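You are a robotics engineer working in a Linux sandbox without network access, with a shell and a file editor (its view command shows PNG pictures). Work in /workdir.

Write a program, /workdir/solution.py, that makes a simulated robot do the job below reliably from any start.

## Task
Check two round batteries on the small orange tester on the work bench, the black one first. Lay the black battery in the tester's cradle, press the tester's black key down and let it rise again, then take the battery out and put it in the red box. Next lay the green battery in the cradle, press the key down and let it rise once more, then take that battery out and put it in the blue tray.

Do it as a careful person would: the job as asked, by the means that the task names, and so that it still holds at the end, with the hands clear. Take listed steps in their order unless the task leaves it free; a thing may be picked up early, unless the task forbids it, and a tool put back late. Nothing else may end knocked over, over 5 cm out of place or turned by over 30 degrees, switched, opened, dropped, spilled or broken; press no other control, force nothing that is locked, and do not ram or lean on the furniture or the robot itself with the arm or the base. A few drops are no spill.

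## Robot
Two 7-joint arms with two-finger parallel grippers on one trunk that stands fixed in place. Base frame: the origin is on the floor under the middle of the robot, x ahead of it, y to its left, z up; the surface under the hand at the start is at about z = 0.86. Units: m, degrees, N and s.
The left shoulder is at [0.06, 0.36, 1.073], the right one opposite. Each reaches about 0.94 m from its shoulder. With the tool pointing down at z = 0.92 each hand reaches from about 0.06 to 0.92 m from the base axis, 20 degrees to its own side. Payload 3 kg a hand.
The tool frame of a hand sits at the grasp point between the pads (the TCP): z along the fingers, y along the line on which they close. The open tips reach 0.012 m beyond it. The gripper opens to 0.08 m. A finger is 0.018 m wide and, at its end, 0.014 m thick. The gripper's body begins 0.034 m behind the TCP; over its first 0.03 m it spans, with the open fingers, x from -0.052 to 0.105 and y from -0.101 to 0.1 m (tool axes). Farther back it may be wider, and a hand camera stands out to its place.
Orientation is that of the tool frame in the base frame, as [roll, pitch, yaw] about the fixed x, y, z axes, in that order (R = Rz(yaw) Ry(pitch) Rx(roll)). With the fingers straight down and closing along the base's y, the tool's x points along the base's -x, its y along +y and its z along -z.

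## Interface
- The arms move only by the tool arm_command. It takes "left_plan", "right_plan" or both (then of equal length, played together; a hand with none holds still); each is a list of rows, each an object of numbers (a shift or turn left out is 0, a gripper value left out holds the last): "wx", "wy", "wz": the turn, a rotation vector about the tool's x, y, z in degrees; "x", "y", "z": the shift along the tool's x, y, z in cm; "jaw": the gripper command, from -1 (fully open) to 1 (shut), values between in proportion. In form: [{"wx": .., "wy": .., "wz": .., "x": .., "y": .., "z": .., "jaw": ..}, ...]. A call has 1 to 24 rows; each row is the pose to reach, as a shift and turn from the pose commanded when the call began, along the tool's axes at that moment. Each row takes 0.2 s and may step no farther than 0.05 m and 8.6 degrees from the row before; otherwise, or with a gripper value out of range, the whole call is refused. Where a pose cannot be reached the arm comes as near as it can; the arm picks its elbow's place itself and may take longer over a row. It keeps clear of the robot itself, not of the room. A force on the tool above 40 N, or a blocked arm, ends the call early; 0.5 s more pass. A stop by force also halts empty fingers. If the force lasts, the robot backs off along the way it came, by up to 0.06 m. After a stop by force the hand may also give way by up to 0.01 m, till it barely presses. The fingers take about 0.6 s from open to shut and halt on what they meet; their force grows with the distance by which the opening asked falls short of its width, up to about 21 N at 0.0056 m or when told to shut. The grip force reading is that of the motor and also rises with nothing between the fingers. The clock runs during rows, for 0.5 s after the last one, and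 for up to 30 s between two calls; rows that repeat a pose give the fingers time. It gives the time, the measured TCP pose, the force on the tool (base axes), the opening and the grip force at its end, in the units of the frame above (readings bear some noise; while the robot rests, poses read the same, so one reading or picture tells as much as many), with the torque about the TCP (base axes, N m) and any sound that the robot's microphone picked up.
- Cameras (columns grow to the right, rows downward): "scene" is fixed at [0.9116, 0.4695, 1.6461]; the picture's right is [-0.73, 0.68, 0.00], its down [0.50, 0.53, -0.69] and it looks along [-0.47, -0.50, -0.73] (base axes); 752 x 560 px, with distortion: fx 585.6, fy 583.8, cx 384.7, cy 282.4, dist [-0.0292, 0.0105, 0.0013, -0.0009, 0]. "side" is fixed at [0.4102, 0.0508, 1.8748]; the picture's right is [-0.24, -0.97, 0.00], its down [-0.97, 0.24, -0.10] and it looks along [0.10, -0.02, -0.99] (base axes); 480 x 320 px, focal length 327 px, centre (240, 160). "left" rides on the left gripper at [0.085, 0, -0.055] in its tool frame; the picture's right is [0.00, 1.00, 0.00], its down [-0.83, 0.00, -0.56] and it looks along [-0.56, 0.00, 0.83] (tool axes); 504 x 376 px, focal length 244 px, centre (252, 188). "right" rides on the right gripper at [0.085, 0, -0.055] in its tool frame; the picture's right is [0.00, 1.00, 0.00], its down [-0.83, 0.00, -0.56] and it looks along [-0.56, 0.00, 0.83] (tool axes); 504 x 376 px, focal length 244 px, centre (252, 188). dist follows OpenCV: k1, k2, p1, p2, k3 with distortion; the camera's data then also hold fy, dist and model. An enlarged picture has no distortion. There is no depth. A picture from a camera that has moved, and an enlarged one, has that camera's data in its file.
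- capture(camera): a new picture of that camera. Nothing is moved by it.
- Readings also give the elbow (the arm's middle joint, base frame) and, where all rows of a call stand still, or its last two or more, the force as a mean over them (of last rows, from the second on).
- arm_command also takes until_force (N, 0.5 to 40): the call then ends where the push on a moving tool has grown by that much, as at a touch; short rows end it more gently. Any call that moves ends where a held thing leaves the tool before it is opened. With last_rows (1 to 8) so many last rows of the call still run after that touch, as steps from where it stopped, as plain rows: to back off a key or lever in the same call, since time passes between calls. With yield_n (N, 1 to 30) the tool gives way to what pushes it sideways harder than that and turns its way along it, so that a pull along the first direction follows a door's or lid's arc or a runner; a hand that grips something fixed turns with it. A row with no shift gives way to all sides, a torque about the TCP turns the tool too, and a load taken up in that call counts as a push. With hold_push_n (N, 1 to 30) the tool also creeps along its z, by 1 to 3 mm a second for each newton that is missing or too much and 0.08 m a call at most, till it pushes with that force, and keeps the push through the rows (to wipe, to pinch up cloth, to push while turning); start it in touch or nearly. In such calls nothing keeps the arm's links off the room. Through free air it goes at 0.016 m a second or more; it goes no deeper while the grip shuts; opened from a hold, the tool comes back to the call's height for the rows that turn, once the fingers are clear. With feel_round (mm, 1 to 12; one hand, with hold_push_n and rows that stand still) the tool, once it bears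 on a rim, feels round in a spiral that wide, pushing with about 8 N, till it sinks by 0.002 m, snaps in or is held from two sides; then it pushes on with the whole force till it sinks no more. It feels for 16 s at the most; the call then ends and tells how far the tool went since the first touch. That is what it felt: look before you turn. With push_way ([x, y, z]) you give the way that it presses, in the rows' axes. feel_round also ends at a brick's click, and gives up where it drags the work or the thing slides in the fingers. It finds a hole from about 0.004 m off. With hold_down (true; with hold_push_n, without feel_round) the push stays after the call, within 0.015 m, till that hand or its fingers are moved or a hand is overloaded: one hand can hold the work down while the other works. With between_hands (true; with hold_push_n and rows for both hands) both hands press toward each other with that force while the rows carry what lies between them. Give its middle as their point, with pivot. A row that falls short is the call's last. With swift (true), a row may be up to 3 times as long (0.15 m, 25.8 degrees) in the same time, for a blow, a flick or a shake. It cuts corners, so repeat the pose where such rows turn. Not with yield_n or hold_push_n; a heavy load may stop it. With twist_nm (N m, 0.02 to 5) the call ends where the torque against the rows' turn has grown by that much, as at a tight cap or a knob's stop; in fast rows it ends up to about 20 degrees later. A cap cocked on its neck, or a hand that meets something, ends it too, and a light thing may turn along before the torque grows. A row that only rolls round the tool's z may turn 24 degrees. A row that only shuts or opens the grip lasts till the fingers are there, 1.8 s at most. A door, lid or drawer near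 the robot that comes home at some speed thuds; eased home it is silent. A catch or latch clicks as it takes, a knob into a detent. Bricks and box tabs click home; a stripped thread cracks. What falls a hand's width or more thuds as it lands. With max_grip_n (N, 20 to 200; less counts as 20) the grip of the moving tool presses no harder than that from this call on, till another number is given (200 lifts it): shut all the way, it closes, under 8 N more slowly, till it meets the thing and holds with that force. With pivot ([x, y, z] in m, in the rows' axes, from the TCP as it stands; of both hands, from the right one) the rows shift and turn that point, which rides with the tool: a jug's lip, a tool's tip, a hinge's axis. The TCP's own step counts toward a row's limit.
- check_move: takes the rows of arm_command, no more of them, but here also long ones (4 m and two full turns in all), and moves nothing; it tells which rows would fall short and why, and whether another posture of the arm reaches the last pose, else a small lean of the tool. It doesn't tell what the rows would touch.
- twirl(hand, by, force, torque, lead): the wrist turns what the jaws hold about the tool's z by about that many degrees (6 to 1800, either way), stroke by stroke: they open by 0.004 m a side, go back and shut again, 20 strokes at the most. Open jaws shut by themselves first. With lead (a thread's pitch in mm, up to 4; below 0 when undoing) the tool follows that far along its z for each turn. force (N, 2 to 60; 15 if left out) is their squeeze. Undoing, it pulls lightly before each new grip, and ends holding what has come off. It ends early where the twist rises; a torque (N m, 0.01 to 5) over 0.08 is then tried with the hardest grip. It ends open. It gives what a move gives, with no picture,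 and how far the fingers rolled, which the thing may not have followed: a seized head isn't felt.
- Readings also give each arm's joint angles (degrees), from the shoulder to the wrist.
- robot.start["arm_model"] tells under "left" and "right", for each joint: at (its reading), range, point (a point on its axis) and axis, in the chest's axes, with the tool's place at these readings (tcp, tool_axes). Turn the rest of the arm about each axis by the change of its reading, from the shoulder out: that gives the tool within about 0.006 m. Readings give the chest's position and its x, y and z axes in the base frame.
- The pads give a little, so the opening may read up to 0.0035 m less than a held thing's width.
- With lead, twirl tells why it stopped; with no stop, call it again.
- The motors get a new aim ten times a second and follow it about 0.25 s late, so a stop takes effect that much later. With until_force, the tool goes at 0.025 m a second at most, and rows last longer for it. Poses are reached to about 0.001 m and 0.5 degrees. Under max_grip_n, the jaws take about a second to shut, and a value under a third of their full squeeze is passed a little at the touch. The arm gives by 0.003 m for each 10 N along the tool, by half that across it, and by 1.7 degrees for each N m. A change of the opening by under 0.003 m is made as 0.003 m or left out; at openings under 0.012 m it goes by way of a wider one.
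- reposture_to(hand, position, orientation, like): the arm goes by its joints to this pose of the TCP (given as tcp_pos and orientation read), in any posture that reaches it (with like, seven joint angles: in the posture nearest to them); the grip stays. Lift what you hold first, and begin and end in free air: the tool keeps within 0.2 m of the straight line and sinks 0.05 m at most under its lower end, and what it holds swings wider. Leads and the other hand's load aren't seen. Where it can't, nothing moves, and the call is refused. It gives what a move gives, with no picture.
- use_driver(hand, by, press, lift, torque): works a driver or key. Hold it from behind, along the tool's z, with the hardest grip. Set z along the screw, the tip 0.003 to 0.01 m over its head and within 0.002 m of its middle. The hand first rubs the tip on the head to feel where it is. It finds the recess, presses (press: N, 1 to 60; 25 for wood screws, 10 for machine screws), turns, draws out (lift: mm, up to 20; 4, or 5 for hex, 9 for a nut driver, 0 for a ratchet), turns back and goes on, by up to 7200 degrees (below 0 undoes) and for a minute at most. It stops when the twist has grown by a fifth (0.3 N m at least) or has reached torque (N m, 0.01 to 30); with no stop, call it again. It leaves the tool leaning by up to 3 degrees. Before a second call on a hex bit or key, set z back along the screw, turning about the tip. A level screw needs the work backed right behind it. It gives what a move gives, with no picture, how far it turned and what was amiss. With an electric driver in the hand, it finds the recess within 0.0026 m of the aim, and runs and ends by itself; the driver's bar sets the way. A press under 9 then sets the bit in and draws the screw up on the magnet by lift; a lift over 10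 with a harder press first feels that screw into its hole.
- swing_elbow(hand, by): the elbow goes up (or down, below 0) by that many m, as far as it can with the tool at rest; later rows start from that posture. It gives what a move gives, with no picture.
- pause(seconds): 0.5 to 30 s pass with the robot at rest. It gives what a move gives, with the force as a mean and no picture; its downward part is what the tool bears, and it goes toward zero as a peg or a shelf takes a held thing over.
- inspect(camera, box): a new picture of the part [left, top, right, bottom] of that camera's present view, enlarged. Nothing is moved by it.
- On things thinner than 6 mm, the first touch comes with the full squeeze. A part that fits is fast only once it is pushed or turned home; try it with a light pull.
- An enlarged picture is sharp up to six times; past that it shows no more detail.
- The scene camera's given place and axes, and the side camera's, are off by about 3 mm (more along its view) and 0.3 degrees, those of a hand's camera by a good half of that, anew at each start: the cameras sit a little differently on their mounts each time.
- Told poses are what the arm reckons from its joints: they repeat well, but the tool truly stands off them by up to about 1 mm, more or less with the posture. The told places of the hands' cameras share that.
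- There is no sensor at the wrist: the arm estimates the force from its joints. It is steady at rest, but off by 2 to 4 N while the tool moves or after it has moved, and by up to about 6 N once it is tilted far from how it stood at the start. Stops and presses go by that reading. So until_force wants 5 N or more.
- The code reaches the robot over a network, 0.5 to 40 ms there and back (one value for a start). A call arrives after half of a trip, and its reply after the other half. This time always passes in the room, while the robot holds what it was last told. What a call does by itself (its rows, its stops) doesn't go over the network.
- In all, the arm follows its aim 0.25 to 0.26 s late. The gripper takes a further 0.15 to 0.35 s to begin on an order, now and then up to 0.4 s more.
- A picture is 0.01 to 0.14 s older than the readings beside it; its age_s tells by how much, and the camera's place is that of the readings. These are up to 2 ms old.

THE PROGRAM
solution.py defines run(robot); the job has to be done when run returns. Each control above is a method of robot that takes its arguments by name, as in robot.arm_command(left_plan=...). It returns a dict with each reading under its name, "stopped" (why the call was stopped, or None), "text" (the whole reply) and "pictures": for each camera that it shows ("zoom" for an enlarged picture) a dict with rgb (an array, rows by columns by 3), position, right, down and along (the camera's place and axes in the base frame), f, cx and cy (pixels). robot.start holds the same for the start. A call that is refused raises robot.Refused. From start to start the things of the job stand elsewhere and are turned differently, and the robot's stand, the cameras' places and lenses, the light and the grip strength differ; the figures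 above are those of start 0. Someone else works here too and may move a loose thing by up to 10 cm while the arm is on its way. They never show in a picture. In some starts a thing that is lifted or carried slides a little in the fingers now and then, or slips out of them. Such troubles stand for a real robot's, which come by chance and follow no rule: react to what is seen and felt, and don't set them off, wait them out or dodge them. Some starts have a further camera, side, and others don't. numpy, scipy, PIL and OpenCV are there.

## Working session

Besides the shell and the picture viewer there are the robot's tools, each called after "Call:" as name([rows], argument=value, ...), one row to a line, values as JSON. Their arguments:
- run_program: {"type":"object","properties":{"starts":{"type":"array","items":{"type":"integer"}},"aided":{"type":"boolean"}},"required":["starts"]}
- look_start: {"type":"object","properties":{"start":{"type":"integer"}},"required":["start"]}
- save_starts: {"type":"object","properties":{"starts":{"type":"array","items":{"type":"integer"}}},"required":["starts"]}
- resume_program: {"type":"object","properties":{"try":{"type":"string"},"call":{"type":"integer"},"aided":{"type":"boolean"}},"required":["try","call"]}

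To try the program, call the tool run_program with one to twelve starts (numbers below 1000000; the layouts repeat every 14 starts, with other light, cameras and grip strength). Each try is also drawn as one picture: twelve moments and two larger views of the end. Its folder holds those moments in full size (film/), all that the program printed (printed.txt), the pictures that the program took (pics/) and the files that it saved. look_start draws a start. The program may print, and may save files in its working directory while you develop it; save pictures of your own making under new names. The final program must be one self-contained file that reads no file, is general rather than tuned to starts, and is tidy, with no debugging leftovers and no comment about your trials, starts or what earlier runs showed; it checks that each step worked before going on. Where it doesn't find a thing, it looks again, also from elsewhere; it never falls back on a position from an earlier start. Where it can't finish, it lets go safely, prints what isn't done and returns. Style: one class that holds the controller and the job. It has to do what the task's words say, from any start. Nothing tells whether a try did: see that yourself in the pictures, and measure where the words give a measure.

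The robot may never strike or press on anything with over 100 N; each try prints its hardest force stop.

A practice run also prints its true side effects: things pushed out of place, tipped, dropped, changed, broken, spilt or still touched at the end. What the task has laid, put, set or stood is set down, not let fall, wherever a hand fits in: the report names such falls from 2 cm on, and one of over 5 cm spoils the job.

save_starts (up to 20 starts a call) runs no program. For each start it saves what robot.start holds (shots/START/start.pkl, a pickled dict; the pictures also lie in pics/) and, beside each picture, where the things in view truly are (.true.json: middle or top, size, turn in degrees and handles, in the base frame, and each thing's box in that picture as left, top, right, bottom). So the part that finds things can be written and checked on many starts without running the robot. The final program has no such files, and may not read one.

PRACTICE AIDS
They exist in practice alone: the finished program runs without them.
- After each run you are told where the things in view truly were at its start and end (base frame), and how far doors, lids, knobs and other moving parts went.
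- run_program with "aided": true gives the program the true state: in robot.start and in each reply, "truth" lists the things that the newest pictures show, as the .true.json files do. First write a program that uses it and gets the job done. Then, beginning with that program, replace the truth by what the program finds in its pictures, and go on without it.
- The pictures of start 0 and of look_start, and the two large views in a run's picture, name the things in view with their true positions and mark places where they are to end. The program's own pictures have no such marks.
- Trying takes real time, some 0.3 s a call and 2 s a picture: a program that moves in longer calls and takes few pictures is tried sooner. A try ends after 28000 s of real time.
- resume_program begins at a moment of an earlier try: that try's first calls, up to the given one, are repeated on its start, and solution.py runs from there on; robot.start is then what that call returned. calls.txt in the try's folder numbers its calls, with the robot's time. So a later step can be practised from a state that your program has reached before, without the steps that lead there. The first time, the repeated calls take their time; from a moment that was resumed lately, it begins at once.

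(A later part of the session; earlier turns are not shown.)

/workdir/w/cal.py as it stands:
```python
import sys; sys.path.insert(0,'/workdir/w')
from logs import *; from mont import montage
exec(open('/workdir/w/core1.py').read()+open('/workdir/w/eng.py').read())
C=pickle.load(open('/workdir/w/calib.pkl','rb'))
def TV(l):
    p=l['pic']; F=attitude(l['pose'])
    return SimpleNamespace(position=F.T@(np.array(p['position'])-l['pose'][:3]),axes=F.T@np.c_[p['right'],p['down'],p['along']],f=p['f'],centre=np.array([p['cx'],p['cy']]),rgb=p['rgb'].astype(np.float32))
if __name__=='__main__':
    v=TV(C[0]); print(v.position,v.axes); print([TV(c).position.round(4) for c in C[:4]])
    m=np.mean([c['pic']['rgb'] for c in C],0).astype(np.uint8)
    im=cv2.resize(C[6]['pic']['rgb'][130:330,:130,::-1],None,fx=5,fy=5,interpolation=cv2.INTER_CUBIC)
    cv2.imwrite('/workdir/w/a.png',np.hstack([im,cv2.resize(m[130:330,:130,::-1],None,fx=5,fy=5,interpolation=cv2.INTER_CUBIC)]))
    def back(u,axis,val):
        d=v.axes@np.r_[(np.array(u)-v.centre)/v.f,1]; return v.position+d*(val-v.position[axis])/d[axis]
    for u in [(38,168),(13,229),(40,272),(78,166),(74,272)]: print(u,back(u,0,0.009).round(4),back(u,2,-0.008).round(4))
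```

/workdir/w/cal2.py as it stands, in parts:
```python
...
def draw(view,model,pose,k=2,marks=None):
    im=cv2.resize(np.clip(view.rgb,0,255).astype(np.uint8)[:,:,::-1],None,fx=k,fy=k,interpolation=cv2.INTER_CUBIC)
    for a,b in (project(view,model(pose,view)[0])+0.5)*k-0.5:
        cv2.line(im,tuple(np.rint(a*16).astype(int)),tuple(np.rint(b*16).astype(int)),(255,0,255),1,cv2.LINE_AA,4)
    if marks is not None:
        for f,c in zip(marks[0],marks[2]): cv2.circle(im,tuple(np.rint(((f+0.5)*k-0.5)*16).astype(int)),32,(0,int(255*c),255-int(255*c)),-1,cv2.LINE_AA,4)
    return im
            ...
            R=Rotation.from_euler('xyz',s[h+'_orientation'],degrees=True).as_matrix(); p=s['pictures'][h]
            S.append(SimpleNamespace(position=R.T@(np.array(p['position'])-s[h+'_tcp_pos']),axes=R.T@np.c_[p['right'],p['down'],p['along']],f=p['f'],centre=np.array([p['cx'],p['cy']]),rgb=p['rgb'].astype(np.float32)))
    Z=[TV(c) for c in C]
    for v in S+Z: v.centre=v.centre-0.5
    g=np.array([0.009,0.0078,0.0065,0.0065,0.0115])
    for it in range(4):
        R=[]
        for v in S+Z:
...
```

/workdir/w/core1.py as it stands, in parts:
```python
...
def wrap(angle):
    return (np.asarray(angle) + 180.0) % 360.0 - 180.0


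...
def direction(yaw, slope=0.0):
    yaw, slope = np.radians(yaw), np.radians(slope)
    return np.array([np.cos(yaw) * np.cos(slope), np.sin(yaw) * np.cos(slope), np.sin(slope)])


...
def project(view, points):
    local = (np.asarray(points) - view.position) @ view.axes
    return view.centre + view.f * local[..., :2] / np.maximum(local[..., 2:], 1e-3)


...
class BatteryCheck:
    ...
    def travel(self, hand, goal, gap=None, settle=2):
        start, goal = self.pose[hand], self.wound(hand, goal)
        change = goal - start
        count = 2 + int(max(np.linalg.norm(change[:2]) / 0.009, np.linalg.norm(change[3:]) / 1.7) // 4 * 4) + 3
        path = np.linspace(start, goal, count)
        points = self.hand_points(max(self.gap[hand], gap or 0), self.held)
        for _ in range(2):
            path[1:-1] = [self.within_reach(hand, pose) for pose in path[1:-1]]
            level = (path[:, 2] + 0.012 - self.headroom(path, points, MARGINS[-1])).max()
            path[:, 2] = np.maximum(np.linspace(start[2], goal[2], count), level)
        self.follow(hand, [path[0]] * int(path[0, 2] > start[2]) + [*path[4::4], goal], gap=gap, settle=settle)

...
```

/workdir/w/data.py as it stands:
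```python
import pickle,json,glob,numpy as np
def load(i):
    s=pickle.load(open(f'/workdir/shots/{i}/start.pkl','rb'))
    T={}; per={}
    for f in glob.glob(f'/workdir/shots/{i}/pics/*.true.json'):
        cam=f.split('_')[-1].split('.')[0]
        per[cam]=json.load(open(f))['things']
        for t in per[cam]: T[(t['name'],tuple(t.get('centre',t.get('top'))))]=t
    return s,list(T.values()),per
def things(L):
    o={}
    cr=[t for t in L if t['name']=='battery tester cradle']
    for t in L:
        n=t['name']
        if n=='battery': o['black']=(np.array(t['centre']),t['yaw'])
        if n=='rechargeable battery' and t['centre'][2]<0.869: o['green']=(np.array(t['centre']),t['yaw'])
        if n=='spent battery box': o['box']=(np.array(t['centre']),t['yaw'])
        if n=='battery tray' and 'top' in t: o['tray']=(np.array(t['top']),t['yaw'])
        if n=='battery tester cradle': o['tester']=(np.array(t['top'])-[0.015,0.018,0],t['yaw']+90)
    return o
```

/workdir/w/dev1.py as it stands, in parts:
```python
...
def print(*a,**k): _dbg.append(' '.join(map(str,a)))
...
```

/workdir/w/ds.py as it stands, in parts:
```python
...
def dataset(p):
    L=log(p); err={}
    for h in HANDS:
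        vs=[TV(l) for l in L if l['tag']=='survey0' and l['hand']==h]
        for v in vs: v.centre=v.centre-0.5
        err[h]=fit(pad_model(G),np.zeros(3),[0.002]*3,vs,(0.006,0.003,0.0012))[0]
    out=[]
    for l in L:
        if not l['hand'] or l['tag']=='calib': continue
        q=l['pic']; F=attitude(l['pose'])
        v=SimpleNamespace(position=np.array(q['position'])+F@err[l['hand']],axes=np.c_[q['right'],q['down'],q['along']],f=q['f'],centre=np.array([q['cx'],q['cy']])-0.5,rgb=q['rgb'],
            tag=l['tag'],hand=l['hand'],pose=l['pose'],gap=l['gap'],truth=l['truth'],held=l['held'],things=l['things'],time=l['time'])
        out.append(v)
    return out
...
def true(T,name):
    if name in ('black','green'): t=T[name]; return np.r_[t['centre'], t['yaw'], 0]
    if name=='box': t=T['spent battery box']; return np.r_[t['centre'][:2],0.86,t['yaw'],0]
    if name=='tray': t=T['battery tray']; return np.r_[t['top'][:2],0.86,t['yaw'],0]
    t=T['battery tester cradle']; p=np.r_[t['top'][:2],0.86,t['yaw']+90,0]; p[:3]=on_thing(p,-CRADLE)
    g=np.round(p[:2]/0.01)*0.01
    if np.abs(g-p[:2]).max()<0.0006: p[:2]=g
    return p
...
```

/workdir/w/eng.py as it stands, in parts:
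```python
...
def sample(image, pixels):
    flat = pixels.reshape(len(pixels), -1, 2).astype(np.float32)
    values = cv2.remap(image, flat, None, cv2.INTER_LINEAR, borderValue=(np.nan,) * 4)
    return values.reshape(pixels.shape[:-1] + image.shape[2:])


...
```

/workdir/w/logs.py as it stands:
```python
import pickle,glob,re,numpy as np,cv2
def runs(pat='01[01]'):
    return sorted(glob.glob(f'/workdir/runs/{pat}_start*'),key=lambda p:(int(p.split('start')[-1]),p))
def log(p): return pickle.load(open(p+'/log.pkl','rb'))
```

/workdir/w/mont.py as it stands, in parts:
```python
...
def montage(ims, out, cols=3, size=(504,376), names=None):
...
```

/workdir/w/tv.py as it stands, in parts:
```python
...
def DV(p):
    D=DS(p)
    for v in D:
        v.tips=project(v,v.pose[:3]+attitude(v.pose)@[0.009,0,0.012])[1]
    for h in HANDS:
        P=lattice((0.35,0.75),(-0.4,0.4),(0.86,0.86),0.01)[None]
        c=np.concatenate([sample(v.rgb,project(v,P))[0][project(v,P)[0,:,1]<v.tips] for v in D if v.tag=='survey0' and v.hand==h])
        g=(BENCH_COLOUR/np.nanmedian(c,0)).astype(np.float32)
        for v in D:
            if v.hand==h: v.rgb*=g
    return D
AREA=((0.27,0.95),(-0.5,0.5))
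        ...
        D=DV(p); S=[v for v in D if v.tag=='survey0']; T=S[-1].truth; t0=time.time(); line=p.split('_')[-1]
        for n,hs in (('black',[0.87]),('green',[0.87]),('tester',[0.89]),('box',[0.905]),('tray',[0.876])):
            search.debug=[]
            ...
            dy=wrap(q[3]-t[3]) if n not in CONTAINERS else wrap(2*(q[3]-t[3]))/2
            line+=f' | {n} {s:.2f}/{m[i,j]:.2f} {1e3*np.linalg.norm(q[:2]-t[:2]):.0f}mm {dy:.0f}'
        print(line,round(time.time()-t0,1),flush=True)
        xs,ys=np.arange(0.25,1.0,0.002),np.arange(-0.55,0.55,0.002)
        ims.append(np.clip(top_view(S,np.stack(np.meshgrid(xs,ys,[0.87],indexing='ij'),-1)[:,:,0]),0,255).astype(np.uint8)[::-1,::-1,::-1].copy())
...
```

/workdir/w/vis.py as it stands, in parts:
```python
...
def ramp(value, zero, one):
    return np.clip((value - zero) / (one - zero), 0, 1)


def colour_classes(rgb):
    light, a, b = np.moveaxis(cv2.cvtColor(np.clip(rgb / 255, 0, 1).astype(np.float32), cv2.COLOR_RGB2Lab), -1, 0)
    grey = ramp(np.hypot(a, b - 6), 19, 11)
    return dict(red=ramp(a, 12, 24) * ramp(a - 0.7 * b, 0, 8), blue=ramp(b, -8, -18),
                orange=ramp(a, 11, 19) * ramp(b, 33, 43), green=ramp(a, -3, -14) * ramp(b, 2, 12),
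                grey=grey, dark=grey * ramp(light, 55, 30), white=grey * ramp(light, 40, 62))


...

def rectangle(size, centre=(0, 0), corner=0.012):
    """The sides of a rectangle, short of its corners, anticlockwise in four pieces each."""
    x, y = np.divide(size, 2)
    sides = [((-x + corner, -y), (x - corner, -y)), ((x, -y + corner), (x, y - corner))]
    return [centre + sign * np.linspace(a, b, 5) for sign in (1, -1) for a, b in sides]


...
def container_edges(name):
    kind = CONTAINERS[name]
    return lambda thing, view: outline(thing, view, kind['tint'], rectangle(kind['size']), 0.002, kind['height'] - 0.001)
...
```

View /workdir/w/a.png

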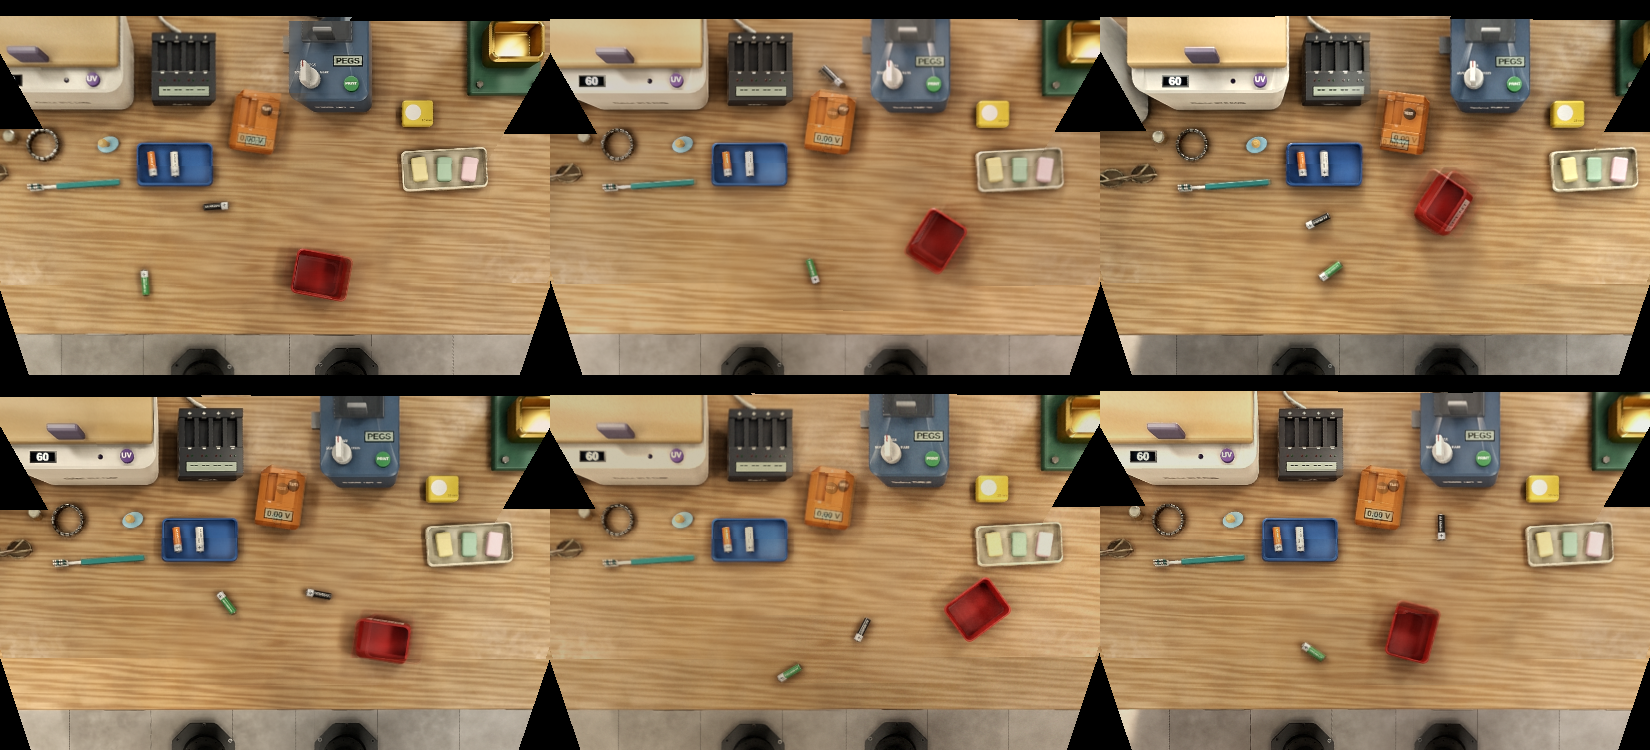

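```bash
cd /workdir/w && python - <<'E'
s=open('vis.py').read()
a=s.index('def colour_classes'); b=s.index('def rectangle')
new='''CLASSES = ('red', 'blue', 'orange', 'green', 'grey', 'dark', 'white')
def colour_classes(rgb):
    light, a, b = np.moveaxis(cv2.cvtColor(np.clip(rgb / 255, 0, 1).astype(np.float32), cv2.COLOR_RGB2Lab), -1, 0)
    grey = ramp(np.hypot(a, b - 6), 19, 11)
    return dict(red=ramp(a, 12, 24) * ramp(a - 0.7 * b, 0, 8), blue=ramp(b, -8, -18),
                orange=ramp(a, 11, 19) * ramp(b, 33, 43), green=ramp(a, -3, -14) * ramp(b, 2, 12),
                grey=grey, dark=grey * ramp(light, 55, 30), white=grey * ramp(light, 40, 62))


def battery_looks(body, full, alien):
    return [(body, 0, full, [(-22, -6, -6, 6)]), (body, 0, full, [(-6, 9, -6, 6)]), ('white', 0, 0.8, [(14, 23, -5, 5)]),
            *[(alien, 1.2, 0.15, [box]) for box in ((-22, 9, 10, 15), (-22, 9, -15, -10), (-36, -29, -6, 6))],
            *[('white', 1.1, 0.1, [box]) for box in ((12, 25, 10, 15), (12, 25, -15, -10), (29, 35, -6, 6))]]


def border(x, y, width):
    return [(-x, x, y - width, y), (-x, x, -y, width - y), (-x, width - x, -y, y), (x - width, x, -y, y)]


LOOKS = {'black': ([0.003], battery_looks('dark', 0.6, 'grey')), 'green': ([0.003], battery_looks('green', 0.8, 'green')),
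         'tester': ([0.03], [('orange', 0, 0.8, [(-54, 54, -41, 41)]), ('orange', 1, 0, [(-49, -31, -26, 26)]),
                             ('grey', 0, 1, [(11, 25, -27, -13)]), ('orange', 1.5, 0, border(66, 54, 9))]),
         'box': ([0.005, 0.044], [('red', 0, 1, border(49, 39, 12)), ('red', 1, 0, border(60, 50, 9))]),
         'tray': ([0.003, 0.015], [('blue', 0, 1, border(74, 41, 10)), ('blue', 1, 0, border(85, 53, 9))])}


def top_view(views, colour, points, levels):
    """How much of the colour stands at the points at all levels, mostly by the views that look steeply and closely."""
    total, weight = 0.0, 1e-12
    for view in views:
        pixels = [project(view, points + [0, 0, level]) for level in levels]
        seen = np.min([np.where(spot[..., 1] < view.tips, sample(view.classes[colour], spot), np.nan) for spot in pixels], 0)
        rays = view.position - points
        share = rays[..., 2] ** 8 / np.sum(rays ** 2, -1) ** 6 * np.isfinite(seen)
        total, weight = total + np.nan_to_num(seen) * share, weight + share
    return (total / weight).astype(np.float32)


def search(name, views, area, heights, cell=0.002):
    """The place and turn in the area at which the views look most like the thing, with a score from 0 to 1."""
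    levels, parts = LOOKS[name]
    reach = int(max(np.hypot(*np.abs(box).reshape(2, 2).max(1)) for part in parts for box in part[3]) / 1000 / cell) + 1
    offsets = 1000 * cell * (np.indices((2 * reach + 1,) * 2) - reach)
    xs, ys = (np.arange(low - reach * cell, high + reach * cell, cell) for low, high in area)
    best = (-1.0, None)
    for height in heights:
        points = np.stack(np.meshgrid(xs, ys, [height], indexing='ij'), -1)[:, :, 0]
        maps = {colour: top_view(views, colour, points, levels) for colour in {part[0] for part in parts}}
        for yaw in range(0, 180 if name in CONTAINERS else 360, 6):
            u, v = (np.tensordot(direction(yaw + turn)[:2], offsets, 1) for turn in (0, 90))
            score = 1.0
            for colour, zero, one, boxes in parts:
                kernel = np.max([ramp(np.min([u - a, b - u, v - c, d - v], 0), -1, 1) for a, b, c, d in boxes], 0)
                share = cv2.filter2D(maps[colour], -1, (kernel / kernel.sum()).astype(np.float32))
                score = score * ramp(share[reach:-reach, reach:-reach], zero, one)
            i, j = np.unravel_index(score.argmax(), score.shape)
            if search.debug is not None: search.debug.append((xs[reach:-reach],ys[reach:-reach],score))
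            if score[i, j] > best[0]:
                best = (score[i, j], np.array([xs[i + reach], ys[j + reach], height, yaw, 0.0]))
    return best[::-1]
search.debug=None


'''
open('vis.py','w').write(s[:a]+new+s[b:])
s=open('tv.py').read()
s=s.replace("            if v.hand==h: v.rgb*=g\n","            if v.hand==h: v.rgb*=g; v.classes=colour_classes(v.rgb)\n")
s=s.replace("(('black',[0.87]),('green',[0.87]),('tester',[0.89]),('box',[0.905]),('tray',[0.876]))","(('black',[0.867]),('green',[0.867]),('tester',[0.86]),('box',[0.86]),('tray',[0.86]))")
s=s[:s.index("        xs,ys=np.arange(0.25")]
s=s.replace("line+=f' | {n} {s:.2f}/{m[i,j]:.2f}","line+=f' | {n} {s:.2f}/{m[i,j]:.2f}'+(f'@{xs[i]:.2f},{ys[j]:.2f}' if n=='black' else '')+f'")
open('tv.py','w').write(s)
E
(python tv.py 0 10 > o1.txt &  python tv.py 10 19 > o2.txt; wait); cat o1.txt o2.txt
```

```text
start0 | black 1.00/0.59@0.72,0.49 1mm -4 | green 1.00/0.15 3mm -4 | tester 0.76/0.14 0mm 2 | box 0.89/0.08 1mm -1 | tray 0.94/0.30 2mm 0 15.1
start1 | black 0.57/0.39@0.70,0.43 3mm 8 | green 1.00/0.13 3mm -6 | tester 0.70/0.08 0mm 2 | box 0.91/0.08 1mm 3 | tray 0.92/0.30 0mm 0 15.5
start2 | black 0.99/0.39@0.89,0.32 1mm 4 | green 1.00/0.18 2mm -7 | tester 0.75/0.06 0mm 2 | box 0.82/0.08 2mm -2 | tray 0.96/0.30 0mm 0 16.0
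start3 | black 1.00/0.41@0.89,0.39 4mm -7 | green 1.00/0.20 2mm -7 | tester 0.71/0.07 2mm 2 | box 0.91/0.08 2mm 3 | tray 0.95/0.30 0mm 0 15.3
start4 | black 0.74/0.36@0.89,0.39 1mm -3 | green 1.00/0.21 1mm -6 | tester 0.66/0.12 2mm 2 | box 0.94/0.08 0mm -1 | tray 0.87/0.28 0mm 0 14.8
start5 | black 1.00/0.43@0.83,-0.45 2mm -7 | green 1.00/0.26 1mm -1 | tester 0.70/0.11 2mm 2 | box 0.91/0.08 0mm 3 | tray 0.94/0.30 0mm 0 15.2
start6 | black 1.00/0.31@0.78,0.46 0mm -3 | green 1.00/0.21 1mm -7 | tester 0.51/0.07 2mm 2 | box 0.85/0.09 1mm 0 | tray 0.95/0.30 0mm 0 14.8
start7 | black 0.90/0.29@0.73,0.37 4mm -4 | green 1.00/0.17 3mm -8 | tester 0.76/0.07 0mm 2 | box 0.92/0.08 1mm 3 | tray 0.90/0.29 0mm 0 14.9
start8 | black 0.80/0.37@0.73,-0.22 3mm -4 | green 1.00/0.42 2mm -10 | tester 0.81/0.08 0mm 2 | box 0.95/0.08 1mm 0 | tray 0.95/0.30 0mm 0 15.6
start9 | black 1.00/0.38@0.68,0.42 2mm -5 | green 1.00/0.30 3mm -5 | tester 0.83/0.07 2mm 2 | box 0.85/0.08 3mm -1 | tray 0.96/0.30 2mm 0 15.8
start10 | black 0.88/0.39@0.89,0.39 2mm -2 | green 1.00/0.17 2mm -5 | tester 0.70/0.07 0mm 2 | box 0.84/0.08 3mm -2 | tray 0.96/0.30 0mm 0 15.0
start11 | black 1.00/0.46@0.88,0.39 1mm -4 | green 1.00/0.30 2mm -7 | tester 0.75/0.07 2mm 2 | box 0.96/0.08 1mm 1 | tray 0.95/0.31 2mm 0 15.9
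start12 | black 1.00/0.41@0.89,0.32 2mm -4 | green 1.00/0.16 2mm -8 | tester 0.76/0.06 0mm 2 | box 0.94/0.08 1mm -2 | tray 0.91/0.30 0mm 0 15.8
start13 | black 0.98/0.36@0.73,0.38 1mm 0 | green 1.00/0.16 1mm -10 | tester 0.74/0.07 0mm 2 | box 0.93/0.08 3mm 1 | tray 0.93/0.30 0mm 0 15.1
start14 | black 1.00/0.49@0.69,0.48 2mm 2 | green 1.00/0.19 3mm -4 | tester 0.73/0.09 2mm 2 | box 0.84/0.08 1mm -1 | tray 0.95/0.34 0mm 0 14.9
start15 | black 0.72/0.43@0.89,0.39 5mm 8 | green 1.00/0.34 1mm -6 | tester 0.74/0.08 0mm 2 | box 0.91/0.08 1mm 3 | tray 0.96/0.32 0mm 0 15.5
start16 | black 1.00/0.40@0.90,-0.15 1mm -8 | green 1.00/0.36 1mm -7 | tester 0.75/0.07 0mm 2 | box 0.83/0.08 2mm -2 | tray 0.94/0.30 0mm 0 15.3
start17 | black 0.97/0.38@0.89,0.39 1mm -7 | green 1.00/0.26 1mm -7 | tester 0.79/0.06 0mm 2 | box 0.88/0.08 1mm 3 | tray 0.95/0.30 2mm 0 15.0
start18 | black 1.00/0.44@0.89,0.39 1mm -3 | green 1.00/0.16 3mm -6 | tester 0.74/0.06 0mm 2 | box 0.94/0.08 0mm -1 | tray 0.96/0.30 0mm 0 16.0
```

```bash
cd /workdir/w && cat > tf.py <<'E'
from tv import *
rng=np.random.default_rng(0)
def err(q,t):
    d=q[:3]-t[:3]; return np.r_[1e3*d@direction(t[3]),1e3*d@direction(t[3]+90),1e3*d[2],wrap(q[3]-t[3]),q[4]-t[4]]
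R={}; pics={}
def rec(k,q,t,ql,p,v,model):
    R.setdefault(k,[]).append(np.r_[err(q,t),ql]); pics.setdefault(k,[]).append((p.split('_')[-1],v,model,q,fit.last[0][-1]))
for p in runs():
    D=DV(p); S=[v for v in D if v.tag=='survey0']
    for n in ('black','green','tester','box','tray'):
        t=true(S[-1].truth,n); m=battery_edges if n in('black','green') else tester_edges if n=='tester' else container_edges(n)
        vs=sorted(S,key=lambda v:-((v.position-t[:3])[2]**8/np.sum((v.position-t[:3])**2)**6*(0<project(v,t[:3])[1]<v.tips)*(0<project(v,t[:3])[0]<504)))[:3]
        q,ql=fit(m,t+rng.normal(size=5)*[.0015,.0015,0,3,0],[.004,.004,.002,8,0.01],vs[::-1],(0.005,0.003,0.002)); rec('survey '+n,q,t,ql,p,vs[0],m)
    for i,v in enumerate(D):
        if v.tag.startswith('battery') and D[i-1].tag==v.tag and (i+1==len(D) or D[i+1].tag!=v.tag or sum(w.tag==v.tag for w in D[max(0,i-3):i+1])%2==0):
            c=v.tag[8:]; t=true(v.truth,c); where='cradle' if t[2]>0.88 else 'bench' if t[2]<0.869 else 'in'
            q,ql=fit(battery_edges,t+rng.normal(size=5)*[.0015,.0015,0,3,0],[.004,.004,.002,8,4],D[i-1:i+1],(0.004,0.002,0.001)); rec(where+' '+c,q,t,ql,p,v,battery_edges)
        if v.tag.startswith('goal'):
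            n=v.tag[5:]; t=true(v.truth,n); m=tester_edges if n=='tester' else container_edges(n)
            q,ql=fit(m,t+rng.normal(size=5)*[.001,.001,0,1,0],[.004,.004,.002,4,0.01],[v],(0.004,0.002,0.001)); rec(v.tag+(' zoom' if v.f>250 else ''),q,t,ql,p,v,m)
np.set_printoptions(precision=2,suppress=True,linewidth=200)
for k,a in sorted(R.items()):
    a=np.array(a); print(f'{k:18s}',len(a),'mean',a.mean(0)[:5],'sd',a.std(0)[:5],'max',abs(a).max(0)[:5],'q',np.percentile(a[:,5],[0,10,50]))
if len(sys.argv)>1:
    k=sys.argv[1]; a=np.array(R[k]); o=np.argsort(a[:,5])[:6]
    montage([draw(pics[k][i][1],pics[k][i][2],pics[k][i][3],2,pics[k][i][4]) for i in o],'a.png',cols=3,size=(630,470),names=[pics[k][i][0]+str(a[i].round(1)) for i in o])
E
time python tf.py "bench black"
```

```text
bench black        25 mean [-0.   -0.08 -0.5   0.1  -0.33] sd [1.46 1.51 0.69 0.48 1.4 ] max [3.93 3.9  1.66 1.36 6.12] q [0.3  0.85 0.95]
bench green        19 mean [ 0.25 -0.19 -0.31  0.16 -1.  ] sd [1.93 1.53 0.88 0.97 1.41] max [6.45 3.05 1.98 3.88 5.13] q [0.17 0.68 0.92]
cradle black       39 mean [-0.54 -0.22 -0.11 -0.   -0.81] sd [1.04 0.62 0.94 1.5  1.93] max [ 3.59  1.57  2.27  5.13 10.29] q [0.42 0.58 0.83]
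cradle green       36 mean [-0.69  0.09  0.12 -0.02 -1.14] sd [1.04 0.88 0.77 1.17 0.76] max [2.4  3.19 1.66 2.97 2.33] q [0.36 0.62 0.78]
goal_box           19 mean [ 0.18  0.05 -1.64 -0.29  0.  ] sd [1.1  1.49 0.57 1.17 0.  ] max [2.03 3.12 2.67 5.06 0.  ] q [0.4  0.75 0.84]
goal_tester        74 mean [-0.05 -0.03 -0.04  0.03  0.  ] sd [0.61 0.48 0.53 0.16 0.  ] max [3.87 2.43 2.71 0.46 0.  ] q [0.57 0.98 1.  ]
goal_tester zoom   74 mean [-0.1  -0.01  0.11  0.03  0.  ] sd [0.61 0.47 0.46 0.17 0.  ] max [3.47 2.11 1.78 0.54 0.  ] q [0.58 0.89 1.  ]
goal_tray          24 mean [-0.11  0.17 -1.58 -0.04  0.  ] sd [1.67 1.36 0.88 0.18 0.  ] max [3.29 2.14 4.95 0.41 0.  ] q [0.58 0.62 0.64]
in black           19 mean [ 0.15 -0.19 -0.65 -0.89 -1.17] sd [1.41 0.92 1.11 2.05 1.51] max [3.22 2.21 3.6  7.9  5.73] q [0.35 0.54 0.8 ]
in green           18 mean [ 0.53 -0.08  0.04 -0.17 -0.94] sd [1.32 1.55 0.72 2.29 0.89] max [4.89 2.89 1.81 6.65 2.13] q [0.3  0.5  0.78]
survey black       19 mean [-0.06  0.   -0.25 -0.05 -0.  ] sd [0.42 0.67 0.74 0.69 0.  ] max [0.83 1.27 1.77 1.82 0.  ] q [0.51 0.7  0.93]
survey box         19 mean [ 0.13 -0.21 -2.04  0.04  0.  ] sd [0.52 0.92 1.22 0.3  0.  ] max [0.98 2.58 4.1  0.62 0.  ] q [0.53 0.55 0.71]
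survey green       19 mean [-0.19  0.01 -0.26 -0.14 -0.  ] sd [0.77 0.62 0.56 0.56 0.  ] max [2.75 1.17 1.45 1.44 0.  ] q [0.33 0.47 0.8 ]
survey tester      19 mean [-0.1  -0.08 -0.   -0.01  0.  ] sd [0.66 0.48 0.54 0.29 0.  ] max [1.81 1.02 1.25 0.89 0.  ] q [0.48 0.52 0.74]
survey tray        19 mean [-0.1   0.41 -1.52 -0.05  0.  ] sd [0.53 0.6  0.52 0.12 0.  ] max [1.88 1.83 2.32 0.32 0.  ] q [0.79 0.81 0.83]
real	0m33.252s
user	0m30.129s
sys	0m3.678s
```

View /workdir/w/a.png

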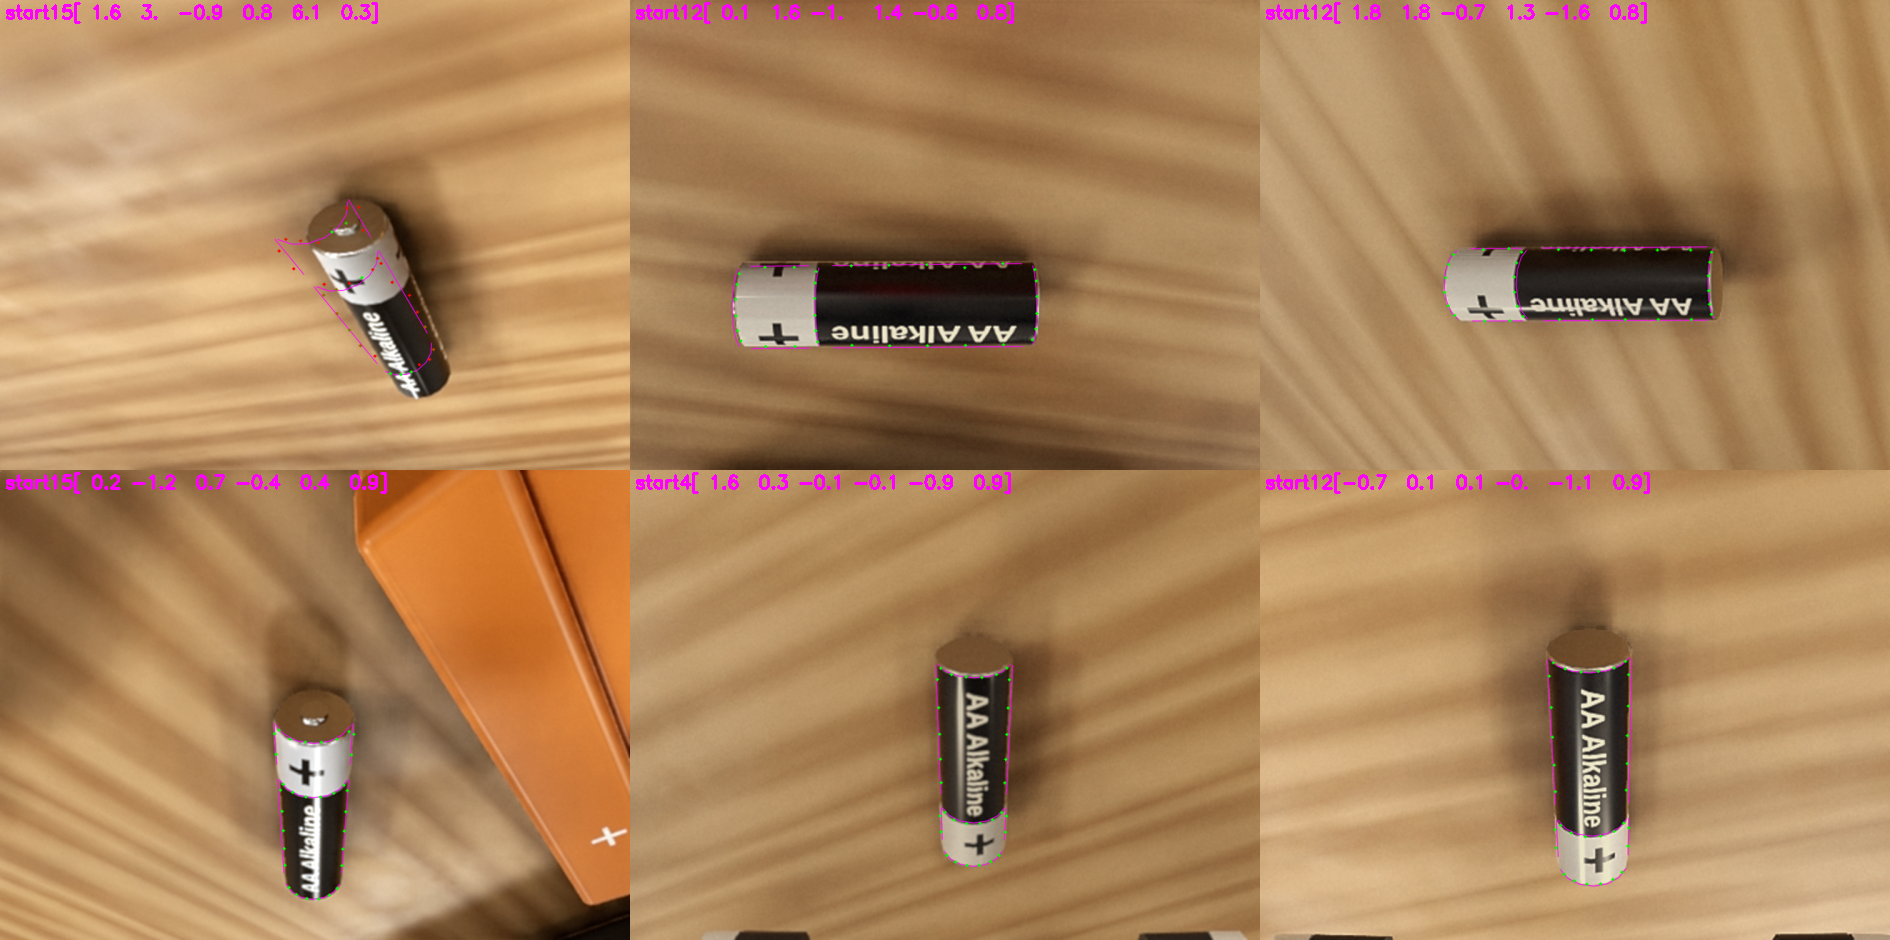

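```bash
cd /workdir/w && python - <<'E'
from tv import *
np.set_printoptions(precision=2,suppress=True,linewidth=200)
for p in [runs()[i] for i in (4,12)]:
    L=log(p)
    for h in HANDS:
        seen=set()
        for l in L:
            if l['hand']==h and round(l['pose'][3]/20) not in seen:
                seen.add(round(l['pose'][3]/20)); v=TV(l); v.centre=v.centre-.5
                print(p[-8:],h,l['tag'],'spin',round(l['pose'][3]),'pitch',round(l['pose'][4]),'cam in tool',v.position*1e3,'along',v.axes[:,2]*1000,'right',v.axes[:,0]*1000,l['pic']['age_s'])
E
```

```text
0_start4 left calib spin 0 pitch 0 cam in tool [ 85.7   0.2 -55.2] along [-561.7   -0.2  827.4] right [  -0.4 1000.    -0.1] 0.034
0_start4 left battery_black spin -207 pitch 4 cam in tool [ 84.58   0.22 -54.84] along [-563.04    0.66  826.36] right [  0.4  999.95  -0.47] 0.054
0_start4 left battery_green spin -240 pitch 4 cam in tool [ 84.46   0.61 -55.08] along [-562.5     0.67  826.73] right [ -0.18 999.99  -0.89] 0.026
0_start4 left held_green spin -120 pitch 8 cam in tool [ 84.88  -0.67 -54.54] along [-563.08   -0.6   826.41] right [  0.27 999.98   0.94] 0.049
0_start4 right calib spin 0 pitch 0 cam in tool [ 85.7  -1.3 -54.9] along [-562.7    0.4  826.6] right [   1.1 1000.     0.2] 0.033
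0_start4 right held_black spin 37 pitch 8 cam in tool [ 86.11  -0.65 -55.35] along [-561.53    0.73  827.45] right [  -0.71 1000.02   -1.37] 0.039
_start12 left calib spin 0 pitch 0 cam in tool [ 83.6   -0.15 -55.1 ] along [-562.8    -0.36  826.6 ] right [   0.45 1000.      0.85] 0.02
_start12 right calib spin 0 pitch 0 cam in tool [ 84.4   1.3 -54.9] along [-562.1   -0.6  827. ] right [   0.4 1000.     1.1] 0.021
_start12 right held_black spin 75 pitch 0 cam in tool [ 83.3   -0.19 -55.16] along [-560.72   -0.52  827.92] right [  -0.49 1000.06    0.24] 0.044
_start12 right battery_black spin -15 pitch 0 cam in tool [ 85.15   1.77 -55.19] along [-563.16    0.13  826.41] right [  0.62 999.97   0.39] 0.03
_start12 right held_black spin 68 pitch 0 cam in tool [ 83.3    0.07 -55.35] along [-561.97    0.46  827.08] right [   0.4  1000.04   -0.15] 0.024
_start12 right battery_green spin 164 pitch 0 cam in tool [ 85.12  -1.97 -55.4 ] along [-561.45    1.34  827.5 ] right [  -0.71 1000.02   -2.05] 0.026
```

```bash
cd /workdir/w && python - <<'E'
s=open('cal.py').read()
s=s.replace("def TV(l):","MOUNT=np.array([0.085,0,-0.055]); AX=np.array([[0,1,0],[-0.8268,0,-0.5625],[-0.5625,0,0.8268]]).T\ndef TV(l):")
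s=s.replace("position=F.T@(np.array(p['position'])-l['pose'][:3]),axes=F.T@np.c_[p['right'],p['down'],p['along']]","position=MOUNT,axes=AX")
open('cal.py','w').write(s)
s=open('cal2.py').read()
s=s.replace("position=R.T@(np.array(p['position'])-s[h+'_tcp_pos']),axes=R.T@np.c_[p['right'],p['down'],p['along']]","position=MOUNT,axes=AX")
s=s.replace("g=np.array([0.009,0.0078,0.0065,0.0065,0.0115])","g=np.array([0.0092,0.0092,0.0083,0.0083,0.0093])").replace("range(4):\n        R=[]","range(2):\n        R=[]")
open('cal2.py','w').write(s)
s=open('ds.py').read()
s=s.replace("position=np.array(q['position'])+F@err[l['hand']],axes=np.c_[q['right'],q['down'],q['along']]","position=l['pose'][:3]+F@(MOUNT+err[l['hand']]),axes=F@AX")
open('ds.py','w').write(s)
E
python - <<'E'
import sys; sys.path.insert(0,'/workdir/w')
from data import *; from scipy.spatial.transform import Rotation
A=[]
for i in range(80):
    s=load(i)[0]
    for h in ('left','right'):
        R=Rotation.from_euler('xyz',s[h+'_orientation'],degrees=True).as_matrix(); p=s['pictures'][h]
        A.append(np.r_[R.T@(np.array(p['position'])-s[h+'_tcp_pos']),R.T@p['along'],p['f']])
print(np.mean(A,0).round(5),np.std(A,0).round(5))
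E
python cal2.py; rm ../runs/*/ds.pkl; python tf.py "cradle black"
```

```text
[ 8.5160e-02 -2.0000e-05 -5.5150e-02 -5.6231e-01 -1.0000e-05  8.2693e-01
  2.4440e+02] [0.00101 0.001   0.00021 0.00076 0.00077 0.00052 0.     ]
0 [0.0092 0.0092 0.0083 0.0083 0.0093] mean [ 0.2   0.13 -0.08] zoom mean [ 0.51  0.3  -0.35] sd [1.53 1.08 1.7 ] q [0.72 0.9  1.  ]
   rms 0.4969846501543901
1 [0.00902 0.00911 0.00819 0.00828 0.00921] mean [-0.01  0.14  0.01] zoom mean [ 0.3   0.3  -0.28] sd [1.52 1.05 1.72] q [0.62 0.9  1.  ]
   rms 0.5352554617344307
zoom-full [-0.09  0.01  0.01] [0.05 0.02 0.02] [0.19 0.03 0.05]
bench black        25 mean [ 0.1   0.05 -0.71  0.05 -0.53] sd [0.53 0.3  0.44 0.63 0.56] max [1.15 0.7  1.67 1.76 1.62] q [0.75 0.83 0.94]
bench green        19 mean [ 0.37 -0.12 -0.76 -0.01 -0.5 ] sd [1.85 0.44 0.61 0.39 0.82] max [7.92 1.15 1.88 0.95 2.63] q [0.49 0.87 0.94]
cradle black       39 mean [-0.55 -0.2  -0.12  0.18 -1.01] sd [0.75 0.55 0.98 1.34 0.8 ] max [1.8  1.3  2.25 5.29 2.54] q [0.43 0.66 0.82]
cradle green       36 mean [-0.55  0.07 -0.11  0.17 -1.03] sd [1.12 0.87 0.84 1.08 0.74] max [3.47 3.45 2.14 3.81 2.34] q [0.38 0.66 0.81]
goal_box           19 mean [ 0.01 -0.03 -1.79 -0.01  0.  ] sd [0.48 0.96 0.58 0.32 0.  ] max [0.89 1.91 3.04 0.62 0.  ] q [0.69 0.8  0.84]
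goal_tester        74 mean [-0.06  0.04 -0.14  0.02  0.  ] sd [0.37 0.34 0.49 0.17 0.  ] max [1.59 0.86 2.5  0.49 0.  ] q [0.57 1.   1.  ]
goal_tester zoom   74 mean [-0.11  0.06  0.02  0.02  0.  ] sd [0.31 0.34 0.39 0.17 0.  ] max [1.15 0.7  1.79 0.56 0.  ] q [0.58 0.89 1.  ]
goal_tray          24 mean [ 0.13  0.21 -1.74 -0.05  0.  ] sd [1.03 0.74 0.78 0.18 0.  ] max [2.36 2.41 4.89 0.37 0.  ] q [0.58 0.62 0.64]
in black           19 mean [-0.01 -0.04 -0.84 -0.71 -0.92] sd [0.82 0.52 0.79 1.57 1.21] max [1.85 1.2  1.85 6.93 4.59] q [0.37 0.62 0.81]
in green           18 mean [-0.37 -0.08 -0.38 -0.39 -0.89] sd [1.12 0.62 1.86 1.3  1.31] max [3.2  2.12 7.69 5.59 4.24] q [0.48 0.66 0.78]
survey black       19 mean [-0.19 -0.04 -0.23 -0.07 -0.  ] sd [0.54 0.64 0.81 0.69 0.  ] max [1.03 1.5  1.83 1.98 0.  ] q [0.51 0.7  0.93]
survey box         19 mean [ 0.1  -0.25 -2.01  0.04  0.  ] sd [0.56 0.87 1.24 0.29 0.  ] max [1.25 2.74 3.91 0.52 0.  ] q [0.42 0.6  0.73]
survey green       19 mean [-0.25 -0.02 -0.2  -0.06 -0.  ] sd [0.73 0.59 0.72 0.56 0.  ] max [2.9  1.59 1.77 1.51 0.  ] q [0.33 0.47 0.77]
survey tester      19 mean [-0.13 -0.02 -0.03 -0.1   0.  ] sd [0.65 0.47 0.53 0.32 0.  ] max [1.69 0.86 0.98 1.09 0.  ] q [0.48 0.5  0.71]
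survey tray        19 mean [-0.12  0.46 -1.6  -0.05  0.  ] sd [0.47 0.61 0.5  0.13 0.  ] max [1.5  1.65 2.51 0.38 0.  ] q [0.79 0.81 0.83]
```

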